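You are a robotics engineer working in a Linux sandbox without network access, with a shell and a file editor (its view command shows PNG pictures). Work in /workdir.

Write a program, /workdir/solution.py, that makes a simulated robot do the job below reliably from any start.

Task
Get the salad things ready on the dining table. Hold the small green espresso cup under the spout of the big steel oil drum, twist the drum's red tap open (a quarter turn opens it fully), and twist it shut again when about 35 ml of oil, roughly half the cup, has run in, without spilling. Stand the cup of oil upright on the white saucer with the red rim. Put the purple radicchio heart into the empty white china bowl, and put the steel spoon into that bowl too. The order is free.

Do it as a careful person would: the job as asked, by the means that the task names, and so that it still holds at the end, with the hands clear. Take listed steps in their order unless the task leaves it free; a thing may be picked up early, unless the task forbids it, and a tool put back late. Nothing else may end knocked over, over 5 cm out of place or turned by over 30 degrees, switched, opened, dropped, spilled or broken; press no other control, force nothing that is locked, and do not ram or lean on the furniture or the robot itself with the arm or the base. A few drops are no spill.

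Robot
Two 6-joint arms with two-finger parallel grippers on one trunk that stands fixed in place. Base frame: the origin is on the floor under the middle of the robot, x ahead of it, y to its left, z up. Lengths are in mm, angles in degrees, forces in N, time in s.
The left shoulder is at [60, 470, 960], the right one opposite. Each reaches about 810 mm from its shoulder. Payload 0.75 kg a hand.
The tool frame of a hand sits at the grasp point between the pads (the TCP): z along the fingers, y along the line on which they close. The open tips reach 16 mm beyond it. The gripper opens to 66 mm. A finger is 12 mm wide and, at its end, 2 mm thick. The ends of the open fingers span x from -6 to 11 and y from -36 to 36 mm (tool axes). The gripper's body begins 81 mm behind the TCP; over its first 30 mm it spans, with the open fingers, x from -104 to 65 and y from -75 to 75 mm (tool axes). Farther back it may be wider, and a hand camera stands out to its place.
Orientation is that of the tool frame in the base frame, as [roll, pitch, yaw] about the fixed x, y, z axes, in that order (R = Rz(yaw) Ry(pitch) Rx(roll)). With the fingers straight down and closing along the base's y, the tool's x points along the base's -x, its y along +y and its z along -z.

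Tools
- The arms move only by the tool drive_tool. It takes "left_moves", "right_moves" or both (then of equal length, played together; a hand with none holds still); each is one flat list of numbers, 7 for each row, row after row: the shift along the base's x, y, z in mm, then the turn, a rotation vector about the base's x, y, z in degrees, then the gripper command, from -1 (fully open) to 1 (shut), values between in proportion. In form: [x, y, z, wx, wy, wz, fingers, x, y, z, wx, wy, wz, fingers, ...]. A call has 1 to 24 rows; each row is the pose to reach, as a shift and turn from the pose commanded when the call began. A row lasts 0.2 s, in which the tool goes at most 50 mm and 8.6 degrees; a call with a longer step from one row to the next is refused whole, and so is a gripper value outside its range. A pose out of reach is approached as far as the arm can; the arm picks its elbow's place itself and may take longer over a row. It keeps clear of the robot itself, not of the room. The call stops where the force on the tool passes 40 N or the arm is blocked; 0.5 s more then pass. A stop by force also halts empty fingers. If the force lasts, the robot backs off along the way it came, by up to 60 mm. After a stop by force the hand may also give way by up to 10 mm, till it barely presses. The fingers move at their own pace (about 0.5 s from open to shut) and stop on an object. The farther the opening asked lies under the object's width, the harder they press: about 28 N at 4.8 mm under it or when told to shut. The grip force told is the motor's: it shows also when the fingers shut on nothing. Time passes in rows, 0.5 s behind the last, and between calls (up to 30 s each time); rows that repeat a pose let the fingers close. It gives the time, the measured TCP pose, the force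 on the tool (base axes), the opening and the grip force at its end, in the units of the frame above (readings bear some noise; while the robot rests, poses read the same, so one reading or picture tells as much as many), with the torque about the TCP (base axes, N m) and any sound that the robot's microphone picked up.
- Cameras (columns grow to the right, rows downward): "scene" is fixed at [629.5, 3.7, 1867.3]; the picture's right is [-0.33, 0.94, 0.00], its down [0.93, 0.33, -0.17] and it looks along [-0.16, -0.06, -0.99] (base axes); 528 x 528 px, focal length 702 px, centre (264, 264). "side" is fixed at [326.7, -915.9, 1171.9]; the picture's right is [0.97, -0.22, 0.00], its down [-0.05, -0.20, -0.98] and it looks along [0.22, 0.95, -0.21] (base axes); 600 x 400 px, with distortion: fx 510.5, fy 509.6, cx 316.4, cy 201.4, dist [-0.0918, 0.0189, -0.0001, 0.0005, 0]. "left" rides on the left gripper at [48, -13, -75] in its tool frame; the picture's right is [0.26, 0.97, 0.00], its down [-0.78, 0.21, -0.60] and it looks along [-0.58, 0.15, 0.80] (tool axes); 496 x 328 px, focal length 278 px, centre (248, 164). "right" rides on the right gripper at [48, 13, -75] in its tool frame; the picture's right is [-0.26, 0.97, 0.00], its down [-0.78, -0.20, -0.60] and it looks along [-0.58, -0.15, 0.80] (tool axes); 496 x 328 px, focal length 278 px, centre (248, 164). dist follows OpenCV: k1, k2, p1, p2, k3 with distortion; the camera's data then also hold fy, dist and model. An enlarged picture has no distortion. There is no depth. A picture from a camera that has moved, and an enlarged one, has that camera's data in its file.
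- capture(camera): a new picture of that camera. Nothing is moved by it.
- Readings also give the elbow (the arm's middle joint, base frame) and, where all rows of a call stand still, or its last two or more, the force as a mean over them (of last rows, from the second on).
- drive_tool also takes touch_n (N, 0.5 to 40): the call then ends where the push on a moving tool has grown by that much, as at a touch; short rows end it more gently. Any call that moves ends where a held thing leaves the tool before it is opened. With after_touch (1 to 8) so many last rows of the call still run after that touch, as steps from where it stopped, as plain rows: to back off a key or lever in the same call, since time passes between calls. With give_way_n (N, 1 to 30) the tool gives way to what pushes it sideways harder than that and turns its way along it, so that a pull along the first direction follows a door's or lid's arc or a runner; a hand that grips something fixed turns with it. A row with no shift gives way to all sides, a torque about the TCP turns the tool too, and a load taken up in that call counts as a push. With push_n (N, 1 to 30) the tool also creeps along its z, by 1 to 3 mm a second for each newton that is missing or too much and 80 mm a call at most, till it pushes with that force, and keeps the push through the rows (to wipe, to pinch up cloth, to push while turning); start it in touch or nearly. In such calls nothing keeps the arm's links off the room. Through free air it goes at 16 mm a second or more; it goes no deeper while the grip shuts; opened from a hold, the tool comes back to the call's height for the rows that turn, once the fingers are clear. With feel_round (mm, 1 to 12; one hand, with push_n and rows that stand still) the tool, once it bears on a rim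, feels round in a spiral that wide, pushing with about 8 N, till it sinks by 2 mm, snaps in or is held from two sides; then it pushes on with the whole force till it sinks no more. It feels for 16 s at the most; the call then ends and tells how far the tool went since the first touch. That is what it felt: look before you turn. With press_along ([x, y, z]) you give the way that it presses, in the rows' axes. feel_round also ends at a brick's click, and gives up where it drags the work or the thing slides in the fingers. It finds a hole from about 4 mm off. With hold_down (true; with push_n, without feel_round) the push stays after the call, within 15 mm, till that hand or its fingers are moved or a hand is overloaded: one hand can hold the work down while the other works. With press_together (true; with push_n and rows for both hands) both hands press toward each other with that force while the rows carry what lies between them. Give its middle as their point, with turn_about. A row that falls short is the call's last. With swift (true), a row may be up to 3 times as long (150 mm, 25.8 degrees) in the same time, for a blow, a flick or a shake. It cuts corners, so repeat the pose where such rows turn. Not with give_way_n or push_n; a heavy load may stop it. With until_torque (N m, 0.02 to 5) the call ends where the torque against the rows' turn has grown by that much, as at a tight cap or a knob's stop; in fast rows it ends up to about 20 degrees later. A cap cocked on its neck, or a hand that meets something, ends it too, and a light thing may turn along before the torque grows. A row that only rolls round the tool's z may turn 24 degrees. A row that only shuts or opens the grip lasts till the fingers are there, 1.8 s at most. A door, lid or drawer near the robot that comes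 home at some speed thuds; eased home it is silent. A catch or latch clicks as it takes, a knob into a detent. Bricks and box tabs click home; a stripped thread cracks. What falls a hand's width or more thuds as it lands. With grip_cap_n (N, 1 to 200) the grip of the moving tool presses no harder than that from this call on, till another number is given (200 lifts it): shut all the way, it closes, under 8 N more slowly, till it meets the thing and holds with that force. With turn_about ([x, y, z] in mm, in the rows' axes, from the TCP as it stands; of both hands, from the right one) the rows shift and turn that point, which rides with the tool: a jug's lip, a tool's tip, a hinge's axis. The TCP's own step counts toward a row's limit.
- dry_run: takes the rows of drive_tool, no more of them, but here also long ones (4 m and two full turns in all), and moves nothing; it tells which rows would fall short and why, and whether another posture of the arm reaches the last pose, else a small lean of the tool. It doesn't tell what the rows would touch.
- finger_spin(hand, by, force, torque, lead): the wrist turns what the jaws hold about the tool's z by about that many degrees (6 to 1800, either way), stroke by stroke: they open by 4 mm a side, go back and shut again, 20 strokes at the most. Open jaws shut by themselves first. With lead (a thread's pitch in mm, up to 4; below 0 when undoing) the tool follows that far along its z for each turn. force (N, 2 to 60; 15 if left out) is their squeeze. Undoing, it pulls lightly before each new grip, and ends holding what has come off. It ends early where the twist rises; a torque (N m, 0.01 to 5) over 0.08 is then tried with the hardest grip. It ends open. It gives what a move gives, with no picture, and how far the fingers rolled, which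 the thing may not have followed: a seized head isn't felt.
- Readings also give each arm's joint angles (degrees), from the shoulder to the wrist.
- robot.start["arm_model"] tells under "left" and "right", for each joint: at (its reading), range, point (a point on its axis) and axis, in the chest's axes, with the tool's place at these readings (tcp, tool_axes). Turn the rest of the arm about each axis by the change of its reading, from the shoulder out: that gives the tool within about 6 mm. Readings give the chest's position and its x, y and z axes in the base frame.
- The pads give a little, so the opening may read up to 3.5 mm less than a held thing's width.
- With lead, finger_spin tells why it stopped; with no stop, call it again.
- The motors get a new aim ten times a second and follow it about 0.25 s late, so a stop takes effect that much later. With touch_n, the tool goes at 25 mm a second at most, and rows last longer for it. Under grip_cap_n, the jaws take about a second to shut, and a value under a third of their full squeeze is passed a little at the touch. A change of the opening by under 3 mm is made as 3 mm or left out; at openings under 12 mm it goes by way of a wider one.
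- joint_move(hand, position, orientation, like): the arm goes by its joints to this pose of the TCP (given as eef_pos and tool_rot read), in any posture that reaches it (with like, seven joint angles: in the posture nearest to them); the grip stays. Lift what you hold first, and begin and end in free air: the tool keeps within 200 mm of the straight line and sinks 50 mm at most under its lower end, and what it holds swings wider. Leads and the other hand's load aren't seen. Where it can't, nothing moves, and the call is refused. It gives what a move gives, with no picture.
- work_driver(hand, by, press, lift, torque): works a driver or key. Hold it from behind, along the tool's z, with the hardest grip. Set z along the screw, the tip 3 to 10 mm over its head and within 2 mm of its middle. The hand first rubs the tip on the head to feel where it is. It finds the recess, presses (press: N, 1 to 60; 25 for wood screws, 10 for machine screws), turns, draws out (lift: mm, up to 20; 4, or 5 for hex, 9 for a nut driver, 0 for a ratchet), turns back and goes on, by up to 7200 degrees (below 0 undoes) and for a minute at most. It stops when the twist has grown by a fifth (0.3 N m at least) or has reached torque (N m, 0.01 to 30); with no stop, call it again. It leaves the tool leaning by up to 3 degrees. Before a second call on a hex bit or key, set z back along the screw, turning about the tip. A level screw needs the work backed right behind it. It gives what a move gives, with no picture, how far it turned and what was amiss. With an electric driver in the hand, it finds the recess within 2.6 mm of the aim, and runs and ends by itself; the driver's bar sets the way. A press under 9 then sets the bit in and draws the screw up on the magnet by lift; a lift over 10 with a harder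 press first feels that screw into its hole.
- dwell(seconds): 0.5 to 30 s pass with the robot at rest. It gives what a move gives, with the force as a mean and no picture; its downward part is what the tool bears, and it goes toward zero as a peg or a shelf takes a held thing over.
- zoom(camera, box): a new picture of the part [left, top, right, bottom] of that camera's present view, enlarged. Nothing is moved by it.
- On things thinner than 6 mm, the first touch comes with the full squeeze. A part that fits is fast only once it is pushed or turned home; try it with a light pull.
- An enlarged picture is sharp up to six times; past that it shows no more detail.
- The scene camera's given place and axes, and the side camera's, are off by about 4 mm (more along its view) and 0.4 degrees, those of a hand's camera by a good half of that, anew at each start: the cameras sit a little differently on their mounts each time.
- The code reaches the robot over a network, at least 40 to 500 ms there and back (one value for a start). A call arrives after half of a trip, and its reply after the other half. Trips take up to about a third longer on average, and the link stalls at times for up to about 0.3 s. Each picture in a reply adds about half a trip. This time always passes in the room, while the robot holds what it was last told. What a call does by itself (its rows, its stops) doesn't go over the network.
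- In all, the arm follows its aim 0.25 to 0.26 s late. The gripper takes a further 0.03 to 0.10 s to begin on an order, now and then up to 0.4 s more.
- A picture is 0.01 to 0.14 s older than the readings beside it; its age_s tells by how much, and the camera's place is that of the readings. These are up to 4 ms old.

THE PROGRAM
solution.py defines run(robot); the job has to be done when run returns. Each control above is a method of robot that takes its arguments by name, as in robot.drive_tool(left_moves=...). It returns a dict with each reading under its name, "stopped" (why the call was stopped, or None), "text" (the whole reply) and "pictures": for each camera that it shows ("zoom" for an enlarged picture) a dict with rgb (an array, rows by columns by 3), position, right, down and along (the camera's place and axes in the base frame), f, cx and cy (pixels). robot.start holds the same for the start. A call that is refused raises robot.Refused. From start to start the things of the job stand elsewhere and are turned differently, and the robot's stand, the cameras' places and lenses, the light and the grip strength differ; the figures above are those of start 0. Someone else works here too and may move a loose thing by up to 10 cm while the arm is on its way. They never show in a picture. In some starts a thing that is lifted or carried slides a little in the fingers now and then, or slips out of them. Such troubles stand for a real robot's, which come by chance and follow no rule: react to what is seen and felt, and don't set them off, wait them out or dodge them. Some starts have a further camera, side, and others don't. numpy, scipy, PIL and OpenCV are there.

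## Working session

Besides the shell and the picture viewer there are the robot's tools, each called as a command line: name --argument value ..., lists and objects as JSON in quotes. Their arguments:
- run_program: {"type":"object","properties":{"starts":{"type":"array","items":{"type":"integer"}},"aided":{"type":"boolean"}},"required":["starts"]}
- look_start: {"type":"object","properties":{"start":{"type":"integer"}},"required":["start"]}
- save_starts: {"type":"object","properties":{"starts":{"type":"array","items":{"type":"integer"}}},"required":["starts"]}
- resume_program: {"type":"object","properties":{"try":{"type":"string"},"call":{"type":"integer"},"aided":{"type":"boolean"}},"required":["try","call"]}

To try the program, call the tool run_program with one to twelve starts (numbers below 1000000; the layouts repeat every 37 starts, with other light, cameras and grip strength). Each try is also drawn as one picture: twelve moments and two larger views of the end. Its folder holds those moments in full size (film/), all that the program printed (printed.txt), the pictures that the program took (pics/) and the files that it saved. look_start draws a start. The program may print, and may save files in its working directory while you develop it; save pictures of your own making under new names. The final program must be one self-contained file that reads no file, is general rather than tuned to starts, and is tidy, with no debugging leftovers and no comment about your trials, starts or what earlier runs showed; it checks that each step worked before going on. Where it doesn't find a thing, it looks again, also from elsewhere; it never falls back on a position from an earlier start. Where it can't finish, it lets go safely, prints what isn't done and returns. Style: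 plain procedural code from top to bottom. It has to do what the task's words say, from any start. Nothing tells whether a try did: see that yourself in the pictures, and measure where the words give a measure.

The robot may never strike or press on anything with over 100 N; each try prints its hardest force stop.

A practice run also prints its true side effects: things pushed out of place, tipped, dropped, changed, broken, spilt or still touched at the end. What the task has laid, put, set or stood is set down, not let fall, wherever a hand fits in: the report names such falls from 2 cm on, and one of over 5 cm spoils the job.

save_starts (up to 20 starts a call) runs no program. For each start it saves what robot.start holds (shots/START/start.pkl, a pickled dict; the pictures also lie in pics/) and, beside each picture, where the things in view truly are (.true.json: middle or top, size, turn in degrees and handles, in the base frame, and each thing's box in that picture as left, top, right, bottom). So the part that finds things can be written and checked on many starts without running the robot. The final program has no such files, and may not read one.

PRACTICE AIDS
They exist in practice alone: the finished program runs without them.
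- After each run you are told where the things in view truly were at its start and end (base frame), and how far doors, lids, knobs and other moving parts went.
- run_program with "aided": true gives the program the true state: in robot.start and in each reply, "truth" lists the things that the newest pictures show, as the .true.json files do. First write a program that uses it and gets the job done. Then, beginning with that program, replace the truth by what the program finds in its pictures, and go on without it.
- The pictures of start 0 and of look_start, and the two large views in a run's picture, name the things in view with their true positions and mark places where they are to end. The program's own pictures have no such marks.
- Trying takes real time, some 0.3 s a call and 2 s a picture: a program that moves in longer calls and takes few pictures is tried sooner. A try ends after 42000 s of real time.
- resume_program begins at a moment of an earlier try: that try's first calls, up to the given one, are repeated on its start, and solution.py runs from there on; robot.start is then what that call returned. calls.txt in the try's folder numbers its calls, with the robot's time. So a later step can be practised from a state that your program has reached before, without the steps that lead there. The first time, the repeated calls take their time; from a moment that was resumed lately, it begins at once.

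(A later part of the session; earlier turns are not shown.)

View /tmp/m.png

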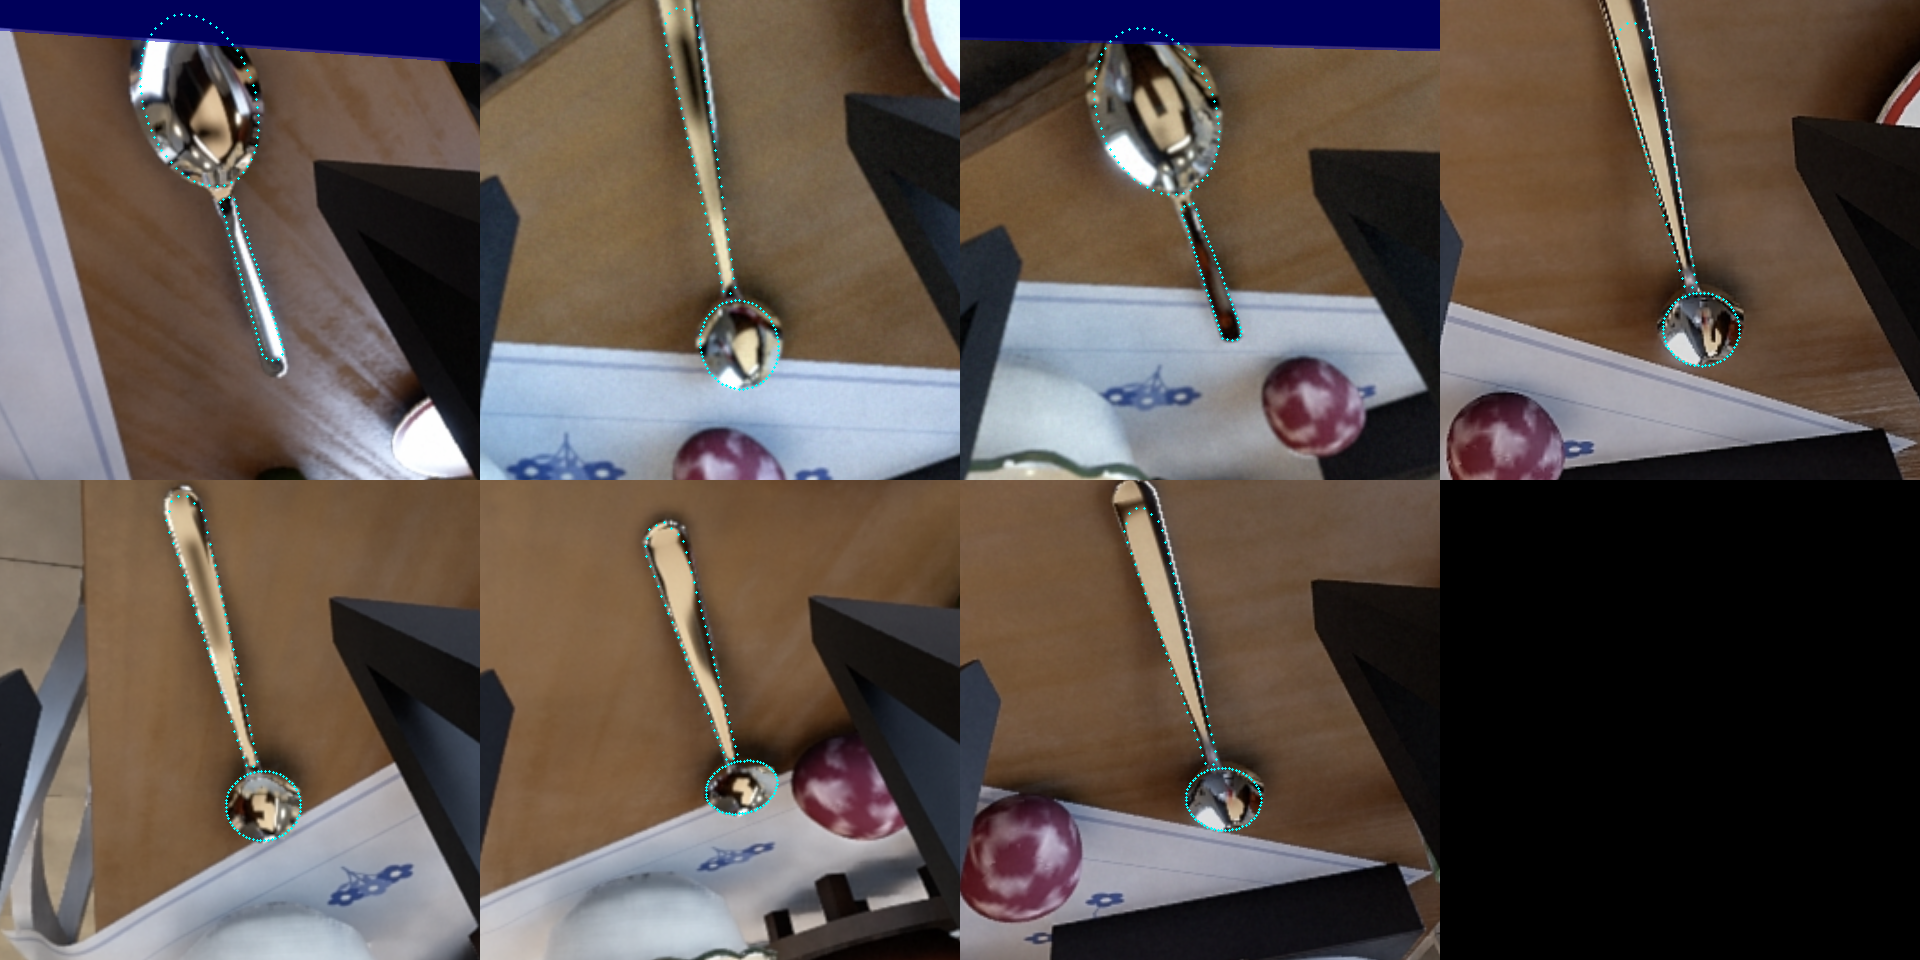

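```bash
cd /workdir && cut -c1-250 runs/024_start14/printed.txt | sed -n '8,400p' | grep -v "top \(bowl\|saucer\)" | awk 'NR<=42 || NR>70' | cut -c1-235 | head -130
```

```text
[17 18s]   r 26 at [446.4 -38.2 927.5] [-10.  81.  13.] err [ 1.3 -0.1 -0.2] rot 0.4 gap 66.1 q [51. 49. 39. -7. 88. 74.] F [-19. -24.  -5.] sag [1.4 0.6] 
[18 20s]   r 5 at [447.5 -38.5 882.4] [-11.  82.  12.] err [-0.8  0.3 -0.4] rot 0.1 gap 66.1 q [51. 50. 46. -7. 81. 75.] F [2. 4. 6.] sag [1.3 0.9] 
[19 20s] near spoon [527.3 -67.4 798.2 337.   -0.2   2.1] q0.93 true [526. -66. 799. -23.   0.] err [ 1.3 -1.4 -0.8]
[20 22s]   r 8 at [518.7 -66.7 841.7] [-16.  84.   7.] err [-1.7  0.5 -0.3] rot 0.2 gap 35.6 q [43. 68. 17. -5. 91. 66.] F [-7. -5.  3.] sag [0.7 1.5] 
[21 24s]   r 6 at [521.1 -69.  809.5] [-25.  84.  -1.] err [-1.3 -3.7 -5.9] rot 0.9 gap 35.6 q [43. 70. 19. -6. 88. 66.] F [4. 3. 3.] sag [0.7 1.5] 
[22 26s]   r 7 at [520.3 -69.8 807.2] [-25.  84.  -1.] err [-0.8 -0.8  5.7] rot 0.1 gap 35.0 q [43. 69. 22. -6. 87. 67.] F [-17. -16.  11.] sag [0.7 1.5] 
[23 28s]   r 8 at [520.8 -69.3 807.1] [-25.  84.  -1.] err [-0.3 -0.3 11.6] rot 0.1 gap 33.9 q [43. 70. 21. -6. 87. 67.] F [-0.  1. 17.] sag [0.7 1.5] 
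[24 29s]   r 2 at [520.3 -70.  807.4] [-26.  84.  -3.] err [-0.5 -0.7  0.3] rot 0.2 gap 35.3 q [43. 70. 21. -6. 87. 67.] F [-16. -16.   6.] sag [0.7 1.5] 
[24 29s] touch True
[25 32s] grip spoon True 6.2 bias [ 1.3 -0.8  0.9]
[26 34s]   r 6 at [513.2 -71.4 857.2] [-31.  84.  -8.] err [-1.8 -2.4 -8.9] rot 1.1 gap 0.3 q [43. 67. 16. -6. 95. 66.] F [ 3.  2. -8.] sag [0.7 1.5] 
[28 39s]   r 8 at [495.8 -82.2 932.4] [-39.  84. -15.] err [-1.6 -1.6 -7.1] rot 1.0 gap 34.2 q [ 44.  59.  17.  -6. 102.  66.] F [ 2.  1. -8.] sag [0.7 1.5] 
[30 46s]   r 31 at [ 369.9 -415.4 1069.2] [10. 54.  0.] err [-0.3 -0.1  9.3] rot 0.6 gap 34.2 q [ 10. -31. 124.   0.  51.  -0.] F [11.  0.  6.] sag [0.4 0.9] 
[32 46s] in bowl spoon False None {'name': 'spoon', 'centre': [527.0, -20.0, 799.0], 'size': [189.0, 39.0, 18.0], 'yaw': -14.0, 'tilt': 0, 'foot_top_z': [790.0, 808.0], 'handles': [[501.0, -14.0, 798.0]]}
[34 46s] top spoon [526.2 -22.5 799.  346.5] q0.95 true [527. -20. 799. -14.   0.] err [-0.8 -2.5 -0. ]
[36 59s]   r 25 at [417.6  -1.8 894.9] [-7. 67.  7.] err [-0.6  0.1 -8.9] rot 1.1 gap 34.2 q [ 60.  46.  53. -22.  73.  79.] F [-11. -20.  -2.] sag [1.  0.5] 
[37 60s]   r 5 at [426.6  -3.6 854.4] [-7. 67.  8.] err [-0.8 -0.9 -5.4] rot 0.9 gap 66.1 q [ 59.  49.  55. -23.  67.  80.] F [-1. -0.  4.] sag [1.4 0.2] 
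[38 60s] near spoon [532.7 -22.4 791.4 347.5  -2.   -1.4] q0.89 true [527. -20. 799. -14.   0.] err [ 5.7 -2.4 -7.6]
[39 63s]   r 9 at [523.1 -20.8 830.9] [-8. 65.  5.] err [-2.1  0.  -3.9] rot 0.5 gap 34.2 q [ 50.  66.  28. -22.  74.  67.] F [-20. -24.   1.] sag [1.2 0.8] 
[40 65s]   r 6 at [524.5 -20.9 808.2] [-8. 65.  4.] err [-0.7 -0.1  0.4] rot 0.5 gap 34.7 q [ 51.  67.  29. -23.  71.  68.] F [11. 18.  9.] sag [1.2 0.8] 
[41 67s]   r 7 at [525.  -20.3 808.4] [-8. 64.  4.] err [0.5 0.6 8.2] rot 0.3 gap 35.0 q [ 51.  67.  29. -23.  72.  68.] F [-11. -10.  13.] sag [1.2 0.8] 
[42 69s]   r 10 at [525.2 -19.8 808.3] [-9. 64.  4.] err [ 0.7  1.1 14.1] rot 0.6 gap 35.6 q [ 51.  68.  28. -23.  72.  68.] F [-2.  2. 19.] sag [1.2 0.8] 
[43 70s]   r 2 at [525.  -20.1 808.4] [-9. 64.  4.] err [-0.2 -0.3  0.1] rot 0.2 gap 35.0 q [ 51.  68.  28. -23.  72.  68.] F [-9. -8.  8.] sag [1.2 0.8] 
[43 70s] touch True
[44 74s] grip spoon True 5.6 bias [7.1 1.3 2.5]
[45 75s]   r 6 at [511.6 -15.9 862.3] [-9. 64.  3.] err [-1.1  1.8 -4.3] rot 0.5 gap 5.6 q [ 52.  63.  27. -23.  78.  67.] F [22. 26. -2.] sag [1.2 0.8] 
[46 80s]   r 16 at [ 698.3 -177.   930.9] [33. 51. 98.] err [-0.8  0.4 -6.8] rot 1.0 gap 5.6 q [23. 55. 35.  8. 52. 85.] F [-15.  -6.   1.] sag [1.2 0.3] 
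[48 83s]   r 12 at [ 723.2 -162.4  857.2] [33. 49. 97.] err [ 1.6  0.3 -0.3] rot 1.1 gap 5.6 q [23. 70. 19.  8. 51. 85.] F [17.  6.  7.] sag [1.2 0.3] 
[50 88s]   r 8 at [ 698.4 -178.2  926.2] [33. 50. 98.] err [ 0.6  0.  -8.7] rot 0.6 gap 34.4 q [23. 53. 39.  9. 48. 84.] F [30. 13. -2.] sag [1.2 0.3] 
[52 94s]   r 26 at [ 368.5 -417.  1066.5] [10. 54. -0.] err [-1.7 -1.7  6.6] rot 1.4 gap 34.4 q [ 10. -31. 125.   0.  50.  -1.] F [11.  4.  4.] sag [0.6 0.4] 
[54 94s] in bowl spoon True [ 713.3 -152.3  840.1  306.    23.    14.4] {'name': 'spoon', 'centre': [713.0, -148.0, 843.0], 'size': [189.0, 39.0, 18.0], 'yaw': -53.0, 'tilt': 32, 'foot_top_z': [785.0, 902.0], 'handles': [[699.0, -130.0
[56 94s] top cup [528.   97.1 816.   -0.2] q1.00 true [530.5  96.5 816.  120.    0. ] err [-2.5  0.6  0. ]
[57 94s] top radicchio [608.7  20.8 816.   55. ] q1.00 true [ 609.   24.  816. -133.    1.] err [-0.3 -3.2  0. ]
[59 105s]   r 26 at [560.4 -39.3 872.8] [53. 34.  0.] err [ -2.5   0.6 -10.2] rot 1.0 gap 34.4 q [ 37.  42.  80.  77.  14. -86.] F [-10.  -8.   6.] sag [1.2 0.4] 
[60 106s]   r 5 at [574.3 -23.  838.5] [53. 33.  0.] err [-1.6 -0.2 -5. ] rot 0.4 gap 66.1 q [ 37.  49.  73.  83.  13. -91.] F [-8. -6.  8.] sag [1.4 0.4] 
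[61 106s] near radicchio [611.6  14.6 814.8  54.9   0.    0. ] q1.00 true [ 609.   24.  816. -133.    1.] err [ 2.6 -9.4 -1.2]
[62 108s]   r 4 at [595.4  -4.7 826.1] [53. 33. -0.] err [-1.1  0.7 -3. ] rot 0.4 gap 66.1 q [ 37.  56.  62.  66.  14. -75.] F [-13.  -9.   9.] sag [1.5 0.5] 
[63 108s] near radicchio [615.   17.8 814.5  54.6   0.   -0. ] q1.05 true [ 609.   24.  816. -133.    1.] err [ 6.  -6.2 -1.5]
[64 110s]   r 8 at [613.8  16.5 815.1] [53. 33.  0.] err [-0.3 -0.1 -2.1] rot 0.4 gap 66.1 q [ 38.  64.  48.  46.  17. -53.] F [-17. -10.   8.] sag [1.5 0.5] 
[65 113s] grip radicchio True 56.6 bias [ 5.1 -1.4 -2.8]
[66 115s]   r 6 at [593.6  -3.8 860.9] [53. 34.  0.] err [-2.1  0.8 -7.8] rot 0.6 gap 56.6 q [ 37.  52.  62.  52.  17. -60.] F [ 19.  13. -10.] sag [1.5 0.5] 
[67 120s]   r 16 at [ 705.3 -230.6  931.5] [35. 54. -9.] err [ 0.6 -0.4 -3. ] rot 0.1 gap 56.6 q [ 17.  53.  37.  12.  56. -30.] F [-19.  -5.  -1.] sag [1.6 0.5] 
[101 174s] top cup [634.  103.6 819.    0.1] q0.78 true [635.3 105.  819.  125.    1. ] err [-1.3 -1.4  0. ]
[101 174s] cup offset 3.1
[101 174s] slant [ 9.1 20. ]
[103 182s]   r 23 at [605.6  13.8 965.9] [ 52.  20. 180.] err [ 0.1  0.9 -0.6] rot 0.4 gap 65.5 q [38. 47. 60. 76. 14. 99.] F [-9. -6.  5.] sag [1.6 0.3] 
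[104 182s] top cup [635.1 104.7 819.   -0.7] q0.82 true [636.3 106.  820.  125.    1. ] err [-1.2 -1.2 -1. ]
[104 182s] cup offset 2.3
[105 184s]   r 6 at [609.1  36.3 949.5] [ 52.  20. 180.] err [-0.7 -1.2 -2. ] rot 0.5 gap 53.5 q [ 39.  52.  53.  65.  13. 110.] F [-12.  -9.   7.] sag [1.5 0.6] 
[106 184s] near lever [646.6 103.3 903.8 223.2   2.   -0.7] q1.00 true [ 644.  106.  904. -135.    0.] err [ 2.6 -2.7 -0.2]
[107 186s]   r 7 at [611.9  69.  937.6] [ 52.  20. 180.] err [ 0.2 -0.1 -1.6] rot 0.2 gap 53.5 q [ 42.  60.  39.  44.  14. 133.] F [-18. -10.   7.] sag [1.6 0.7] 
[108 186s] near lever [645.3 104.2 905.9 224.1   3.1  -0.2] q1.00 true [ 644.  106.  904. -135.    0.] err [ 1.3 -1.8  1.9]
[109 188s]   r 3 at [610.8  69.8 936.9] [ 52.  20. 180.] err [ 0.1  0.1 -4.2] rot 0.4 gap 53.5 q [ 42.  60.  39.  41.  15. 136.] F [ 4.  2. -8.] sag [1.8 0.6] 
[111 191s]   r 7 at [609.7  70.9 933.7] [ 52.  20. 180.] err [-0.4  0.2  2.5] rot 0.1 gap 5.3 q [ 42.  61.  40.  45.  14. 132.] F [-0. -1.  4.] sag [1.8 0.6] 
[112 193s]   r 7 at [609.3  71.3 929. ] [ 53.  20. 180.] err [-0.8  0.6  3.8] rot 0.4 gap 5.3 q [ 42.  61.  40.  48.  14. 129.] F [3. 2. 4.] sag [1.8 0.6] 
[113 195s]   r 7 at [609.4  71.5 922.8] [ 53.  20. 180.] err [-0.7  0.8  3.6] rot 0.6 gap 5.3 q [ 42.  62.  40.  50.  14. 126.] F [ 2. -0.  5.] sag [1.8 0.6] 
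[114 197s]   r 7 at [611.2  70.7 918.7] [ 52.  20. 180.] err [1.1 0.  5.5] rot 0.5 gap 5.3 q [ 42.  62.  40.  51.  12. 126.] F [-4. -4.  6.] sag [1.8 0.6] 
[115 200s]   r 8 at [610.5  71.7 918.6] [ 52.  19. 180.] err [ 0.4  1.  11.4] rot 1.1 gap 5.3 q [ 42.  62.  40.  55.  12. 122.] F [-0. -1.  7.] sag [1.8 0.6] 
[116 200s]   r 2 at [610.3  72.5 919.8] [ 53.  19. 179.] err [-0.2  0.8  1.2] rot 0.3 gap 5.3 q [ 42.  62.  40.  55.  12. 121.] F [-5. -2.  5.] sag [1.8 0.6] 
[116 200s] touch True
[117 202s]   r 5 at [610.1  71.7 929.9] [ 52.  19. 179.] err [-0.2 -0.8 -3.9] rot 0.6 gap 5.3 q [ 42.  61.  40.  48.  13. 129.] F [ 1.  1. -9.] sag [1.8 0.6] 
[118 204s]   r 7 at [588.6  43.4 932.1] [ 53.  20. 180.] err [-0.4  1.3  0.2] rot 0.3 gap 38.4 q [41. 51. 59. 88. 11. 88.] F [ 14.  12. -13.] sag [1.9 0.4] 
[118 204s] felt [646.1 105.3 901.5 223.2   0.    0. ] scene [642.2 103.6 904.  223.2   0.    0. ] true [ 644.  107.  904. -135.    0.    0.]
[119 204s] top cup [636.1 107.3 819.   -0.1] q0.82 true [637.3 106.  820.  125.    1. ] err [-1.2  1.3 -1. ]
[119 204s] cup offset 2.3
[120 206s]   r 7 at [589.2  41.9 907.3] [ 52.  20. 180.] err [ 0.2 -0.2  3.4] rot 0.3 gap 38.4 q [ 41.  53.  60. 105.  11.  70.] F [-2. -0.  6.] sag [1.7 0.4] 
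[121 207s]   r 2 at [587.9  40.7 902.1] [  52.   20. -180.] err [-0.3 -0.3 -1.8] rot 0.3 gap 38.4 q [ 41.  53.  61. 108.  11.  68.] F [-3. -3.  3.] sag [1.7 0.5] 
[122 208s]   r 2 at [588.1  41.3 903.6] [ 52.  20. 180.] err [-0.4  0.1 -0.3] rot 0.3 gap 38.4 q [ 41.  53.  61. 106.  11.  69.] F [ -8. -10.   8.] sag [1.7 0.5] 
[123 210s]   r 8 at [611.8  70.6 905.2] [  52.   20. -180.] err [ 0.6 -0.5  1.3] rot 0.1 gap 38.4 q [ 42.  63.  40.  54.  12. 123.] F [-13.  -7.  10.] sag [1.7 0.4] 
[124 212s]   swivel r [ 1.  11.5 19.  19. ] -> 4.2 at [609.   73.7 904.4] gap 26.9 dq [0.35, 0.11, 0.0, -0.07, -0.32, -0.16, 0.25] F [ 1. -3.  0.] tap -0.0 [643.0, 107.0, 902.0]
[125 215s]   swivel r [  0.2 -22.2 -39.9 -39.9 -39.9 -39.9 -39.9 -39.9 -39.9 -39.9 -39.9 -17.8   2.2  11.7  19.2  19.2] -> 4.0 at [608.8  73.3 902.9] gap 26.9 dq [0.34, 0.1, 0.0, 0.18, 0.29, -0.23, -0.35] F [ 5. -2. -3.] tap -0.0 [643.
[126 217s]   swivel r [0.2 0.2 0.2] -> 2.0 at [609.9  71.5 902.1] gap 37.8 dq [0.21, 0.04, 0.0, 0.2, -1.63, -0.05, 1.48] F [-5. -1. -0.] tap 0.0 [644.0, 106.0, 902.0]
[127 219s]   r 8 at [589.2  41.8 899.9] [  52.   20. -180.] err [ 0.2 -0.3 -4. ] rot 0.4 gap 37.8 q [ 41.  54.  60. 106.  11.  70.] F [ 12.  14. -13.] sag [1.9 0.3] 
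[128 221s]   r 8 at [625.7  20.2 931.2] [ 66.  20. 180.] err [-0.4  0.7  2.5] rot 0.3 gap 64.7 q [ 33.  60.  41.  70.  33. 100.] F [-12.  -8.   5.] sag [1.9 0.2] 
[128 221s] twist 8 True
[129 221s] top lever [643.1 105.  904.  224.8] q1.00 true [ 644.  106.  904. -135.    0.] err [-0.9 -1.  -0. ]
[131 221s] near cup [640.1  99.9 827.4   0.   -0.5  -1.2] q0.80 true [637.3 106.  821.  125.    1. ] err [ 2.8 -6.1  6.4]
[131 221s] OIL 9.6 [640.1 100.4 827.2  -0.    0.1  -1.4] elev 48 {'name': 'espresso cup', 'centre': [631.0, 115.0, 821.0], 'size': [77.0, 55.0, 52.0], 'yaw': 125.0, 'tilt': 1, 'foot_top_z': [794.0, 847.0]}
[132 221s] top cup [636.3 105.9 819.   -0.1] q0.79 true [637.3 106.  821.  125.    1. ] err [-1. -0. -2.]
[132 221s] cup offset 2.6
[133 224s]   r 10 at [588.5  41.2 900.9] [ 52.  20. 180.] err [-0.5 -0.9 -3. ] rot 0.3 gap 38.9 q [ 41.  53.  61. 107.  11.  68.] F [ 12.  12. -12.] sag [1.9 0.4] 
[134 226s]   r 2 at [588.9  41.3 901.8] [ 52.  20. 180.] err [-0.5 -0.7 -2.1] rot 0.3 gap 38.9 q [ 41.  53.  60. 107.  11.  68.] F [ 3.  1. -7.] sag [1.9 0.5] 
[135 226s]   r 2 at [589.3  42.  904.4] [ 52.  20. 180.] err [-0.3  0.1  0.5] rot 0.2 gap 38.9 q [ 41.  53.  60. 106.  11.  70.] F [ 2. -1. -7.] sag [1.9 0.5] 
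[136 229s]   r 8 at [611.6  71.7 908.3] [ 52.  20. 180.] err [0.4 0.6 4.4] rot 0.3 gap 38.9 q [ 42.  63.  40.  53.  12. 124.] F [-15.  -7.  10.] sag [1.8 0.4] 
[137 230s]   r 2 at [610.3  71.3 903.1] [ 52.  20. 180.] err [-0.4  0.4 -0.8] rot 0.2 gap 38.9 q [ 42.  63.  40.  54.  12. 123.] F [2. 2. 2.] sag [1.9 0.3] 
[138 231s]   swivel r [ 1.  11.5 19.  19. ] -> 2.8 at [608.4  73.3 902.5] gap 26.6 dq [0.31, -0.0, 0.0, 0.13, -0.62, -0.43, 0.49] F [10. -1. -4.] tap -0.0 [643.0, 108.0, 903.0]
[139 236s]   swivel r [ -1.2 -24.  -41.8 -41.8 -41.8 -41.8 -41.8 -41.8 -41.8 -41.8 -41.8 -41.8 -41.8 -41.8 -41.8 -41.8 -19.5   0.8  10.3  17.8  17.8] -> 2.3 at [608.6  72.9 902.1] gap 26.3 dq [0.24, -0.01, 0.0, 0.28, 0.79, -0.45, -1.01
[140 237s]   swivel r [-1.2 -1.2 -1.2] -> -0.2 at [610.4  71.1 903.6] gap 38.6 dq [0.03, -0.07, 0.0, -0.08, -1.74, 0.07, 1.52] F [-6. -2.  2.] tap 0.0 [644.0, 106.0, 902.0]
[141 239s]   r 8 at [588.7  42.5 900.5] [ 52.  20. 180.] err [-0.3  0.4 -3.4] rot 0.4 gap 38.6 q [ 41.  54.  60. 108.  10.  68.] F [ 10.  12. -11.] sag [2.  0.3] 
[142 241s]   r 8 at [625.7  19.4 931.7] [ 66.  20. 180.] err [-0.4 -0.1  3. ] rot 0.4 gap 64.7 q [ 33.  60.  41.  70.  33. 100.] F [-23. -13.   4.] sag [1.9 0.3] 
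[142 241s] twist 13 True
[143 241s] top lever [642.3 104.1 904.  224.7] q1.00 true [ 644.  106.  904. -135.    0.] err [-1.7 -1.9 -0. ]
[145 241s] near cup [639.9  99.5 827.6   0.   -0.7  -1.1] q0.81 true [637.3 106.  820.  125.    1. ] err [ 2.6 -6.5  7.6]
[145 241s] OIL 25.1 [640.1 100.1 827.4   0.   -0.1  -1.4] elev 48 {'name': 'espresso cup', 'centre': [631.0, 115.0, 820.0], 'size': [77.0, 55.0, 52.0], 'yaw': 125.0, 'tilt': 1, 'foot_top_z': [794.0, 847.0]}
[146 241s] top cup [636.4 107.3 819.   -1.8] q0.81 true [637.3 106.  820.  125.    1. ] err [-0.9  1.3 -1. ]
[146 241s] cup offset 2.7
[147 244s]   r 10 at [589.2  41.7 901.3] [  53.   20. -180.] err [ 0.2 -0.4 -2.6] rot 0.4 gap 38.9 q [ 41.  54.  60. 105.  11.  71.] F [ 12.  12. -12.] sag [2.  0.2] 
[148 245s]   r 2 at [589.3  42.  902.7] [ 53.  20. 180.] err [-0.7 -0.4 -1.2] rot 0.2 gap 38.9 q [ 41.  53.  60. 105.  11.  70.] F [ 2.  0. -6.] sag [2.  0.4] 
[149 248s]   r 8 at [611.1  70.8 908.4] [ 52.  20. 180.] err [-0.1 -0.3  4.5] rot 0.5 gap 38.9 q [ 42.  63.  40.  55.  12. 122.] F [-14.  -8.  10.] sag [1.7 0.6] 
[150 248s]   r 2 at [608.4  72.2 903.3] [ 53.  20. 180.] err [-1.7  2.3 -0.6] rot 0.3 gap 38.9 q [ 42.  63.  40.  55.  12. 121.] F [2. 2. 2.] sag [1.8 0.5] 
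[151 250s]   swivel r [ 1.  11.5 19.  19. ] -> 1.0 at [607.9  73.1 903.7] gap 26.6 dq [0.2, -0.03, 0.0, 0.06, -0.74, -0.48, 0.76] F [ 8. -2. -4.] tap -0.0 [643.0, 108.0, 903.0]
[152 254s]   swivel r [ -3.  -26.  -43.9 -43.9 -43.9 -43.9 -43.9 -43.9 -43.9 -43.9 -43.9 -21.5  -1.    8.5  16.   16. ] -> -1.5 at [609.8  71.5 905.4] gap 26.3 dq [-0.09, -0.08, 0.0, -0.0, 1.13, -0.24, -1.02] F [ 8.  1. -4.] tap 3.0 [6
[153 255s]   swivel r [-2. 13. 25. 25.] -> 1.4 at [607.7  73.5 904.9] gap 26.9 dq [0.14, -0.04, 0.0, -0.09, -0.07, -0.15, 0.05] F [-0. -8.  1.] tap -0.0 [643.0, 108.0, 903.0]
[154 256s]   swivel r [-3. -3. -3.] -> -4.2 at [611.9  69.7 908.3] gap 37.8 dq [-0.37, -0.14, 0.0, -0.63, -1.91, 0.57, 1.67] F [-6. -1.  3.] tap 0.0 [644.0, 107.0, 902.0]
[155 258s]   r 8 at [590.2  41.7 902. ] [ 52.  20. 180.] err [ 1.2 -0.4 -1.9] rot 0.3 gap 37.8 q [ 41.  54.  60. 108.  11.  68.] F [ 11.  13. -13.] sag [2.  0.4] 
[156 260s]   r 7 at [626.3  19.2 931.2] [ 66.  20. 180.] err [ 0.2 -0.3  2.5] rot 0.2 gap 64.4 q [ 33.  60.  41.  71.  33. 100.] F [-22. -13.   5.] sag [1.9 0.2] 
[156 260s] twist 8 True
[157 260s] top lever [642.3 104.4 904.  225. ] q1.00 true [ 644.  107.  904. -135.    0.] err [-1.7 -2.6 -0. ]
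[159 260s] near cup [640.   99.5 827.3   0.   -0.8  -1.1] q0.83 true [637.3 106.  820.  125.    1. ] err [ 2.7 -6.5  7.3]
[159 260s] OIL 34.7 [640.1 100.2 827.1   0.   -0.   -1.2] elev 47 {'name': 'espresso cup', 'centre': [631.0, 115.0, 820.0], 'size': [77.0, 55.0, 52.0], 'yaw': 125.0, 'tilt': 1, 'foot_top_z': [793.0, 847.0]}
[160 263s]   r 8 at [ 606.1  -28.8 1003.9] [ 66.  20. 180.] err [ 0.5 -0.6 -1. ] rot 0.2 gap 64.4 q [30. 43. 59. 73. 36. 96.] F [21. 13. -4.] sag [1.9 0.2] 
[162 268s]   swivel l [ -1.4  -5.  -10.4 -16.7 -23.3 -29.6 -35.  -38.6 -40.  -40. ] -> -37.5 at [598.5  70.9 837.8] gap 54.9 dq [3.21, 0.01, 0.0, -0.02, 0.11, 0.31, -0.11] F [-4.  5. -2.] tap 0.0 [644.0, 107.0, 902.0]
[164 270s]   l 7 at [598.8  71.2 853.4] [-36.  26.   4.] err [ 0.3  0.3 -6.4] rot 0.4 gap 54.9 q [ 37.  46.  83.   3. -12.  -7.] F [ 15. -11. -12.] sag [2.  0.3] 
[166 277s]   l 31 at [372.7  83.7 867. ] [-47.  25.   5.] err [ 2.  -0.7  6. ] rot 0.7 gap 54.9 q [ 53.  23. 128.   9. -37.  -9.] F [  8.  -9. -13.] sag [2.  0.2] 
[168 277s] top cup [385.8  85.  842.2  -1.2] q0.84 true [390.9  84.7 848.  111.    1. ] err [-5.1  0.2 -5.8]
[169 279s]   l 4 at [371.8  82.7 864.3] [-48.  24.   5.] err [-0.9 -1.   3.3] rot 0.4 gap 54.9 q [ 53.  23. 128.   8. -37.  -9.] F [-5.  7.  7.] sag [1.7 0.3] 
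[170 281s]   l 7 at [371.7  82.6 859.1] [-48.  24.   5.] err [-0.1 -0.1  2.8] rot 0.1 gap 54.9 q [ 53.  24. 128.   8. -39.  -9.] F [-4.  7.  7.] sag [1.7 0.3] 
[171 283s]   l 7 at [371.7  82.2 852.7] [-48.  24.   5.] err [-0.1 -0.5  2.4] rot 0.3 gap 54.9 q [ 53.  26. 128.   8. -40.  -9.] F [-5.  7.  7.] sag [1.7 0.3] 
[172 285s]   l 7 at [371.7  82.4 847. ] [-48.  24.   5.] err [-0.1 -0.3  2.7] rot 0.3 gap 54.9 q [ 53.  27. 128.   8. -41.  -8.] F [-5.  6.  6.] sag [1.7 0.3] 
[173 287s]   l 7 at [372.3  81.6 843.1] [-48.  24.   5.] err [ 0.5 -1.1  4.8] rot 0.7 gap 54.9 q [ 53.  28. 128.   8. -42.  -8.] F [-6.  8.  9.] sag [1.7 0.3] 
[174 289s]   l 8 at [374.3  79.8 842.9] [-48.  23.   4.] err [ 2.5 -2.9 10.6] rot 1.7 gap 54.9 q [ 53.  29. 127.   8. -44.  -8.] F [-6.  9. 12.] sag [1.7 0.3] 
[175 290s]   l 2 at [374.4  79.7 842.9] [-47.  23.   4.] err [ 0.1 -0.1  0. ] rot 0.1 gap 54.9 q [ 53.  29. 127.   8. -43.  -8.] F [-0.  3.  3.] sag [1.7 0.3] 
[175 290s] touch True
[177 293s]   l 7 at [349.4 106.5 908.3] [-47.  22.   4.] err [ 1.1 -1.9  7.2] rot 1.1 gap 66.1 q [ 54.  13. 136.  11. -38. -10.] F [  8.  -9. -11.] sag [1.7 0.3] 
[179 300s]   l 26 at [ 368.   415.9 1068.3] [-10.  53.   0.] err [-2.2  0.6  8.4] rot 2.0 gap 66.1 q [ 10. -32. 125.  -0.  49.   0.] F [ 4. -3. -7.] sag [1.1 0.4] 
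[181 300s] top cup [390.7  81.  824.3   0. ] q0.88 true [393.9  81.7 824.  111.    0. ] err [-3.2 -0.7  0.3]
[181 300s] on saucer True [390.7  81.  824.3 108.    0.    0. ] {'name': 'espresso cup', 'centre': [390.0, 92.0, 824.0], 'size': [77.0, 55.0, 52.0], 'yaw': 111.0, 'tilt': 0, 'foot_top_z': [798.0, 850.0]}
[181 300s] end
```

```bash
cd /workdir && cat tq.py; cat tp2.py | head -60; cat runs/024_start14/calls.txt | sed -n 22,32p
```

```text
exec(open('tv.py').read().split("def one")[0])
for s in (7,3,10,14):
    layout(s); lv=things['lever']; sl=fork_slant(); print(s,sl)
    for nm,(t,R) in (('fork',fork_pose(lv,sl)),('hover',fork_pose(lv,sl,(0,0,34))),('way',fork_pose(lv,sl,(36,6,0))),('watch',watch_pose(lv,sl))):
        q=arm_joints('right',t,R); print('  ',nm,local(t,lv),q,round(float(strain('right',t,R))),clearances(spread(hand_points(38),t,R),['cup','spoon','radicchio']).round())
    c=placed(UNDER_SPOUT,lv); t,R=cup_grasp(c,lv[3]+102); print('   left',arm_joints('left',t,R),strain('left',t,R))
exec(open("tp.py").read().split("def one(s)")[0])
def one(a):
    global best_of
    s,strat,pop,it,rolls=a
    def best_of(cost,bounds):
        global FUN
        if len(bounds)==6 and rolls: bounds[2]=rolls
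        f=differential_evolution(lambda x: cost(*x), bounds, strategy=strat, popsize=pop, maxiter=it, tol=0.0, recombination=0.9, seed=0, polish=False, vectorized=True, updating="deferred"); FUN=f.fun
        return f.x,f.fun
    layout(s); arms['right']={}; things.pop('spoon')
    tcp,axes=radicchio_grasp(); f0=FUN
    arms['right']['load']=(placed(RADICCHIO[::5],things.pop('radicchio'))-tcp)@axes
    t0=time.time(); tcp,axes=place_in_bowl('radicchio',66); H=spread(arms['right']['load'],tcp,axes)
    return f'{a} {f0:.0f} {FUN-6000:.0f} {time.time()-t0:.1f}s '+rep('put',tcp,axes,66)+f' at {H.mean(0)-[*things["bowl"][:2],823]} gap {clearances(H).min():.0f}'
from multiprocessing import Pool
for o in Pool(2).map(one,[(s,*c) for s in (0,3) for c in (('rand1bin',15,70,None),('best1bin',15,70,None),('randtobest1bin',15,70,None),('currenttobest1bin',15,70,None),('randtobest1bin',25,100,None),('best1bin',15,70,(100,175)),('best1bin',15,70,(-175,-100)),('best1bin',15,70,(30,100)))]): print(o)
22 25.6 s drive_tool
23 27.8 s drive_tool
24 28.8 s drive_tool
25 32.1 s drive_tool
26 33.9 s drive_tool
27 36.5 s drive_tool
28 38.6 s drive_tool
29 44.1 s drive_tool
30 46.1 s drive_tool
31 46.1 s zoom
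32 46.4 s zoom
```

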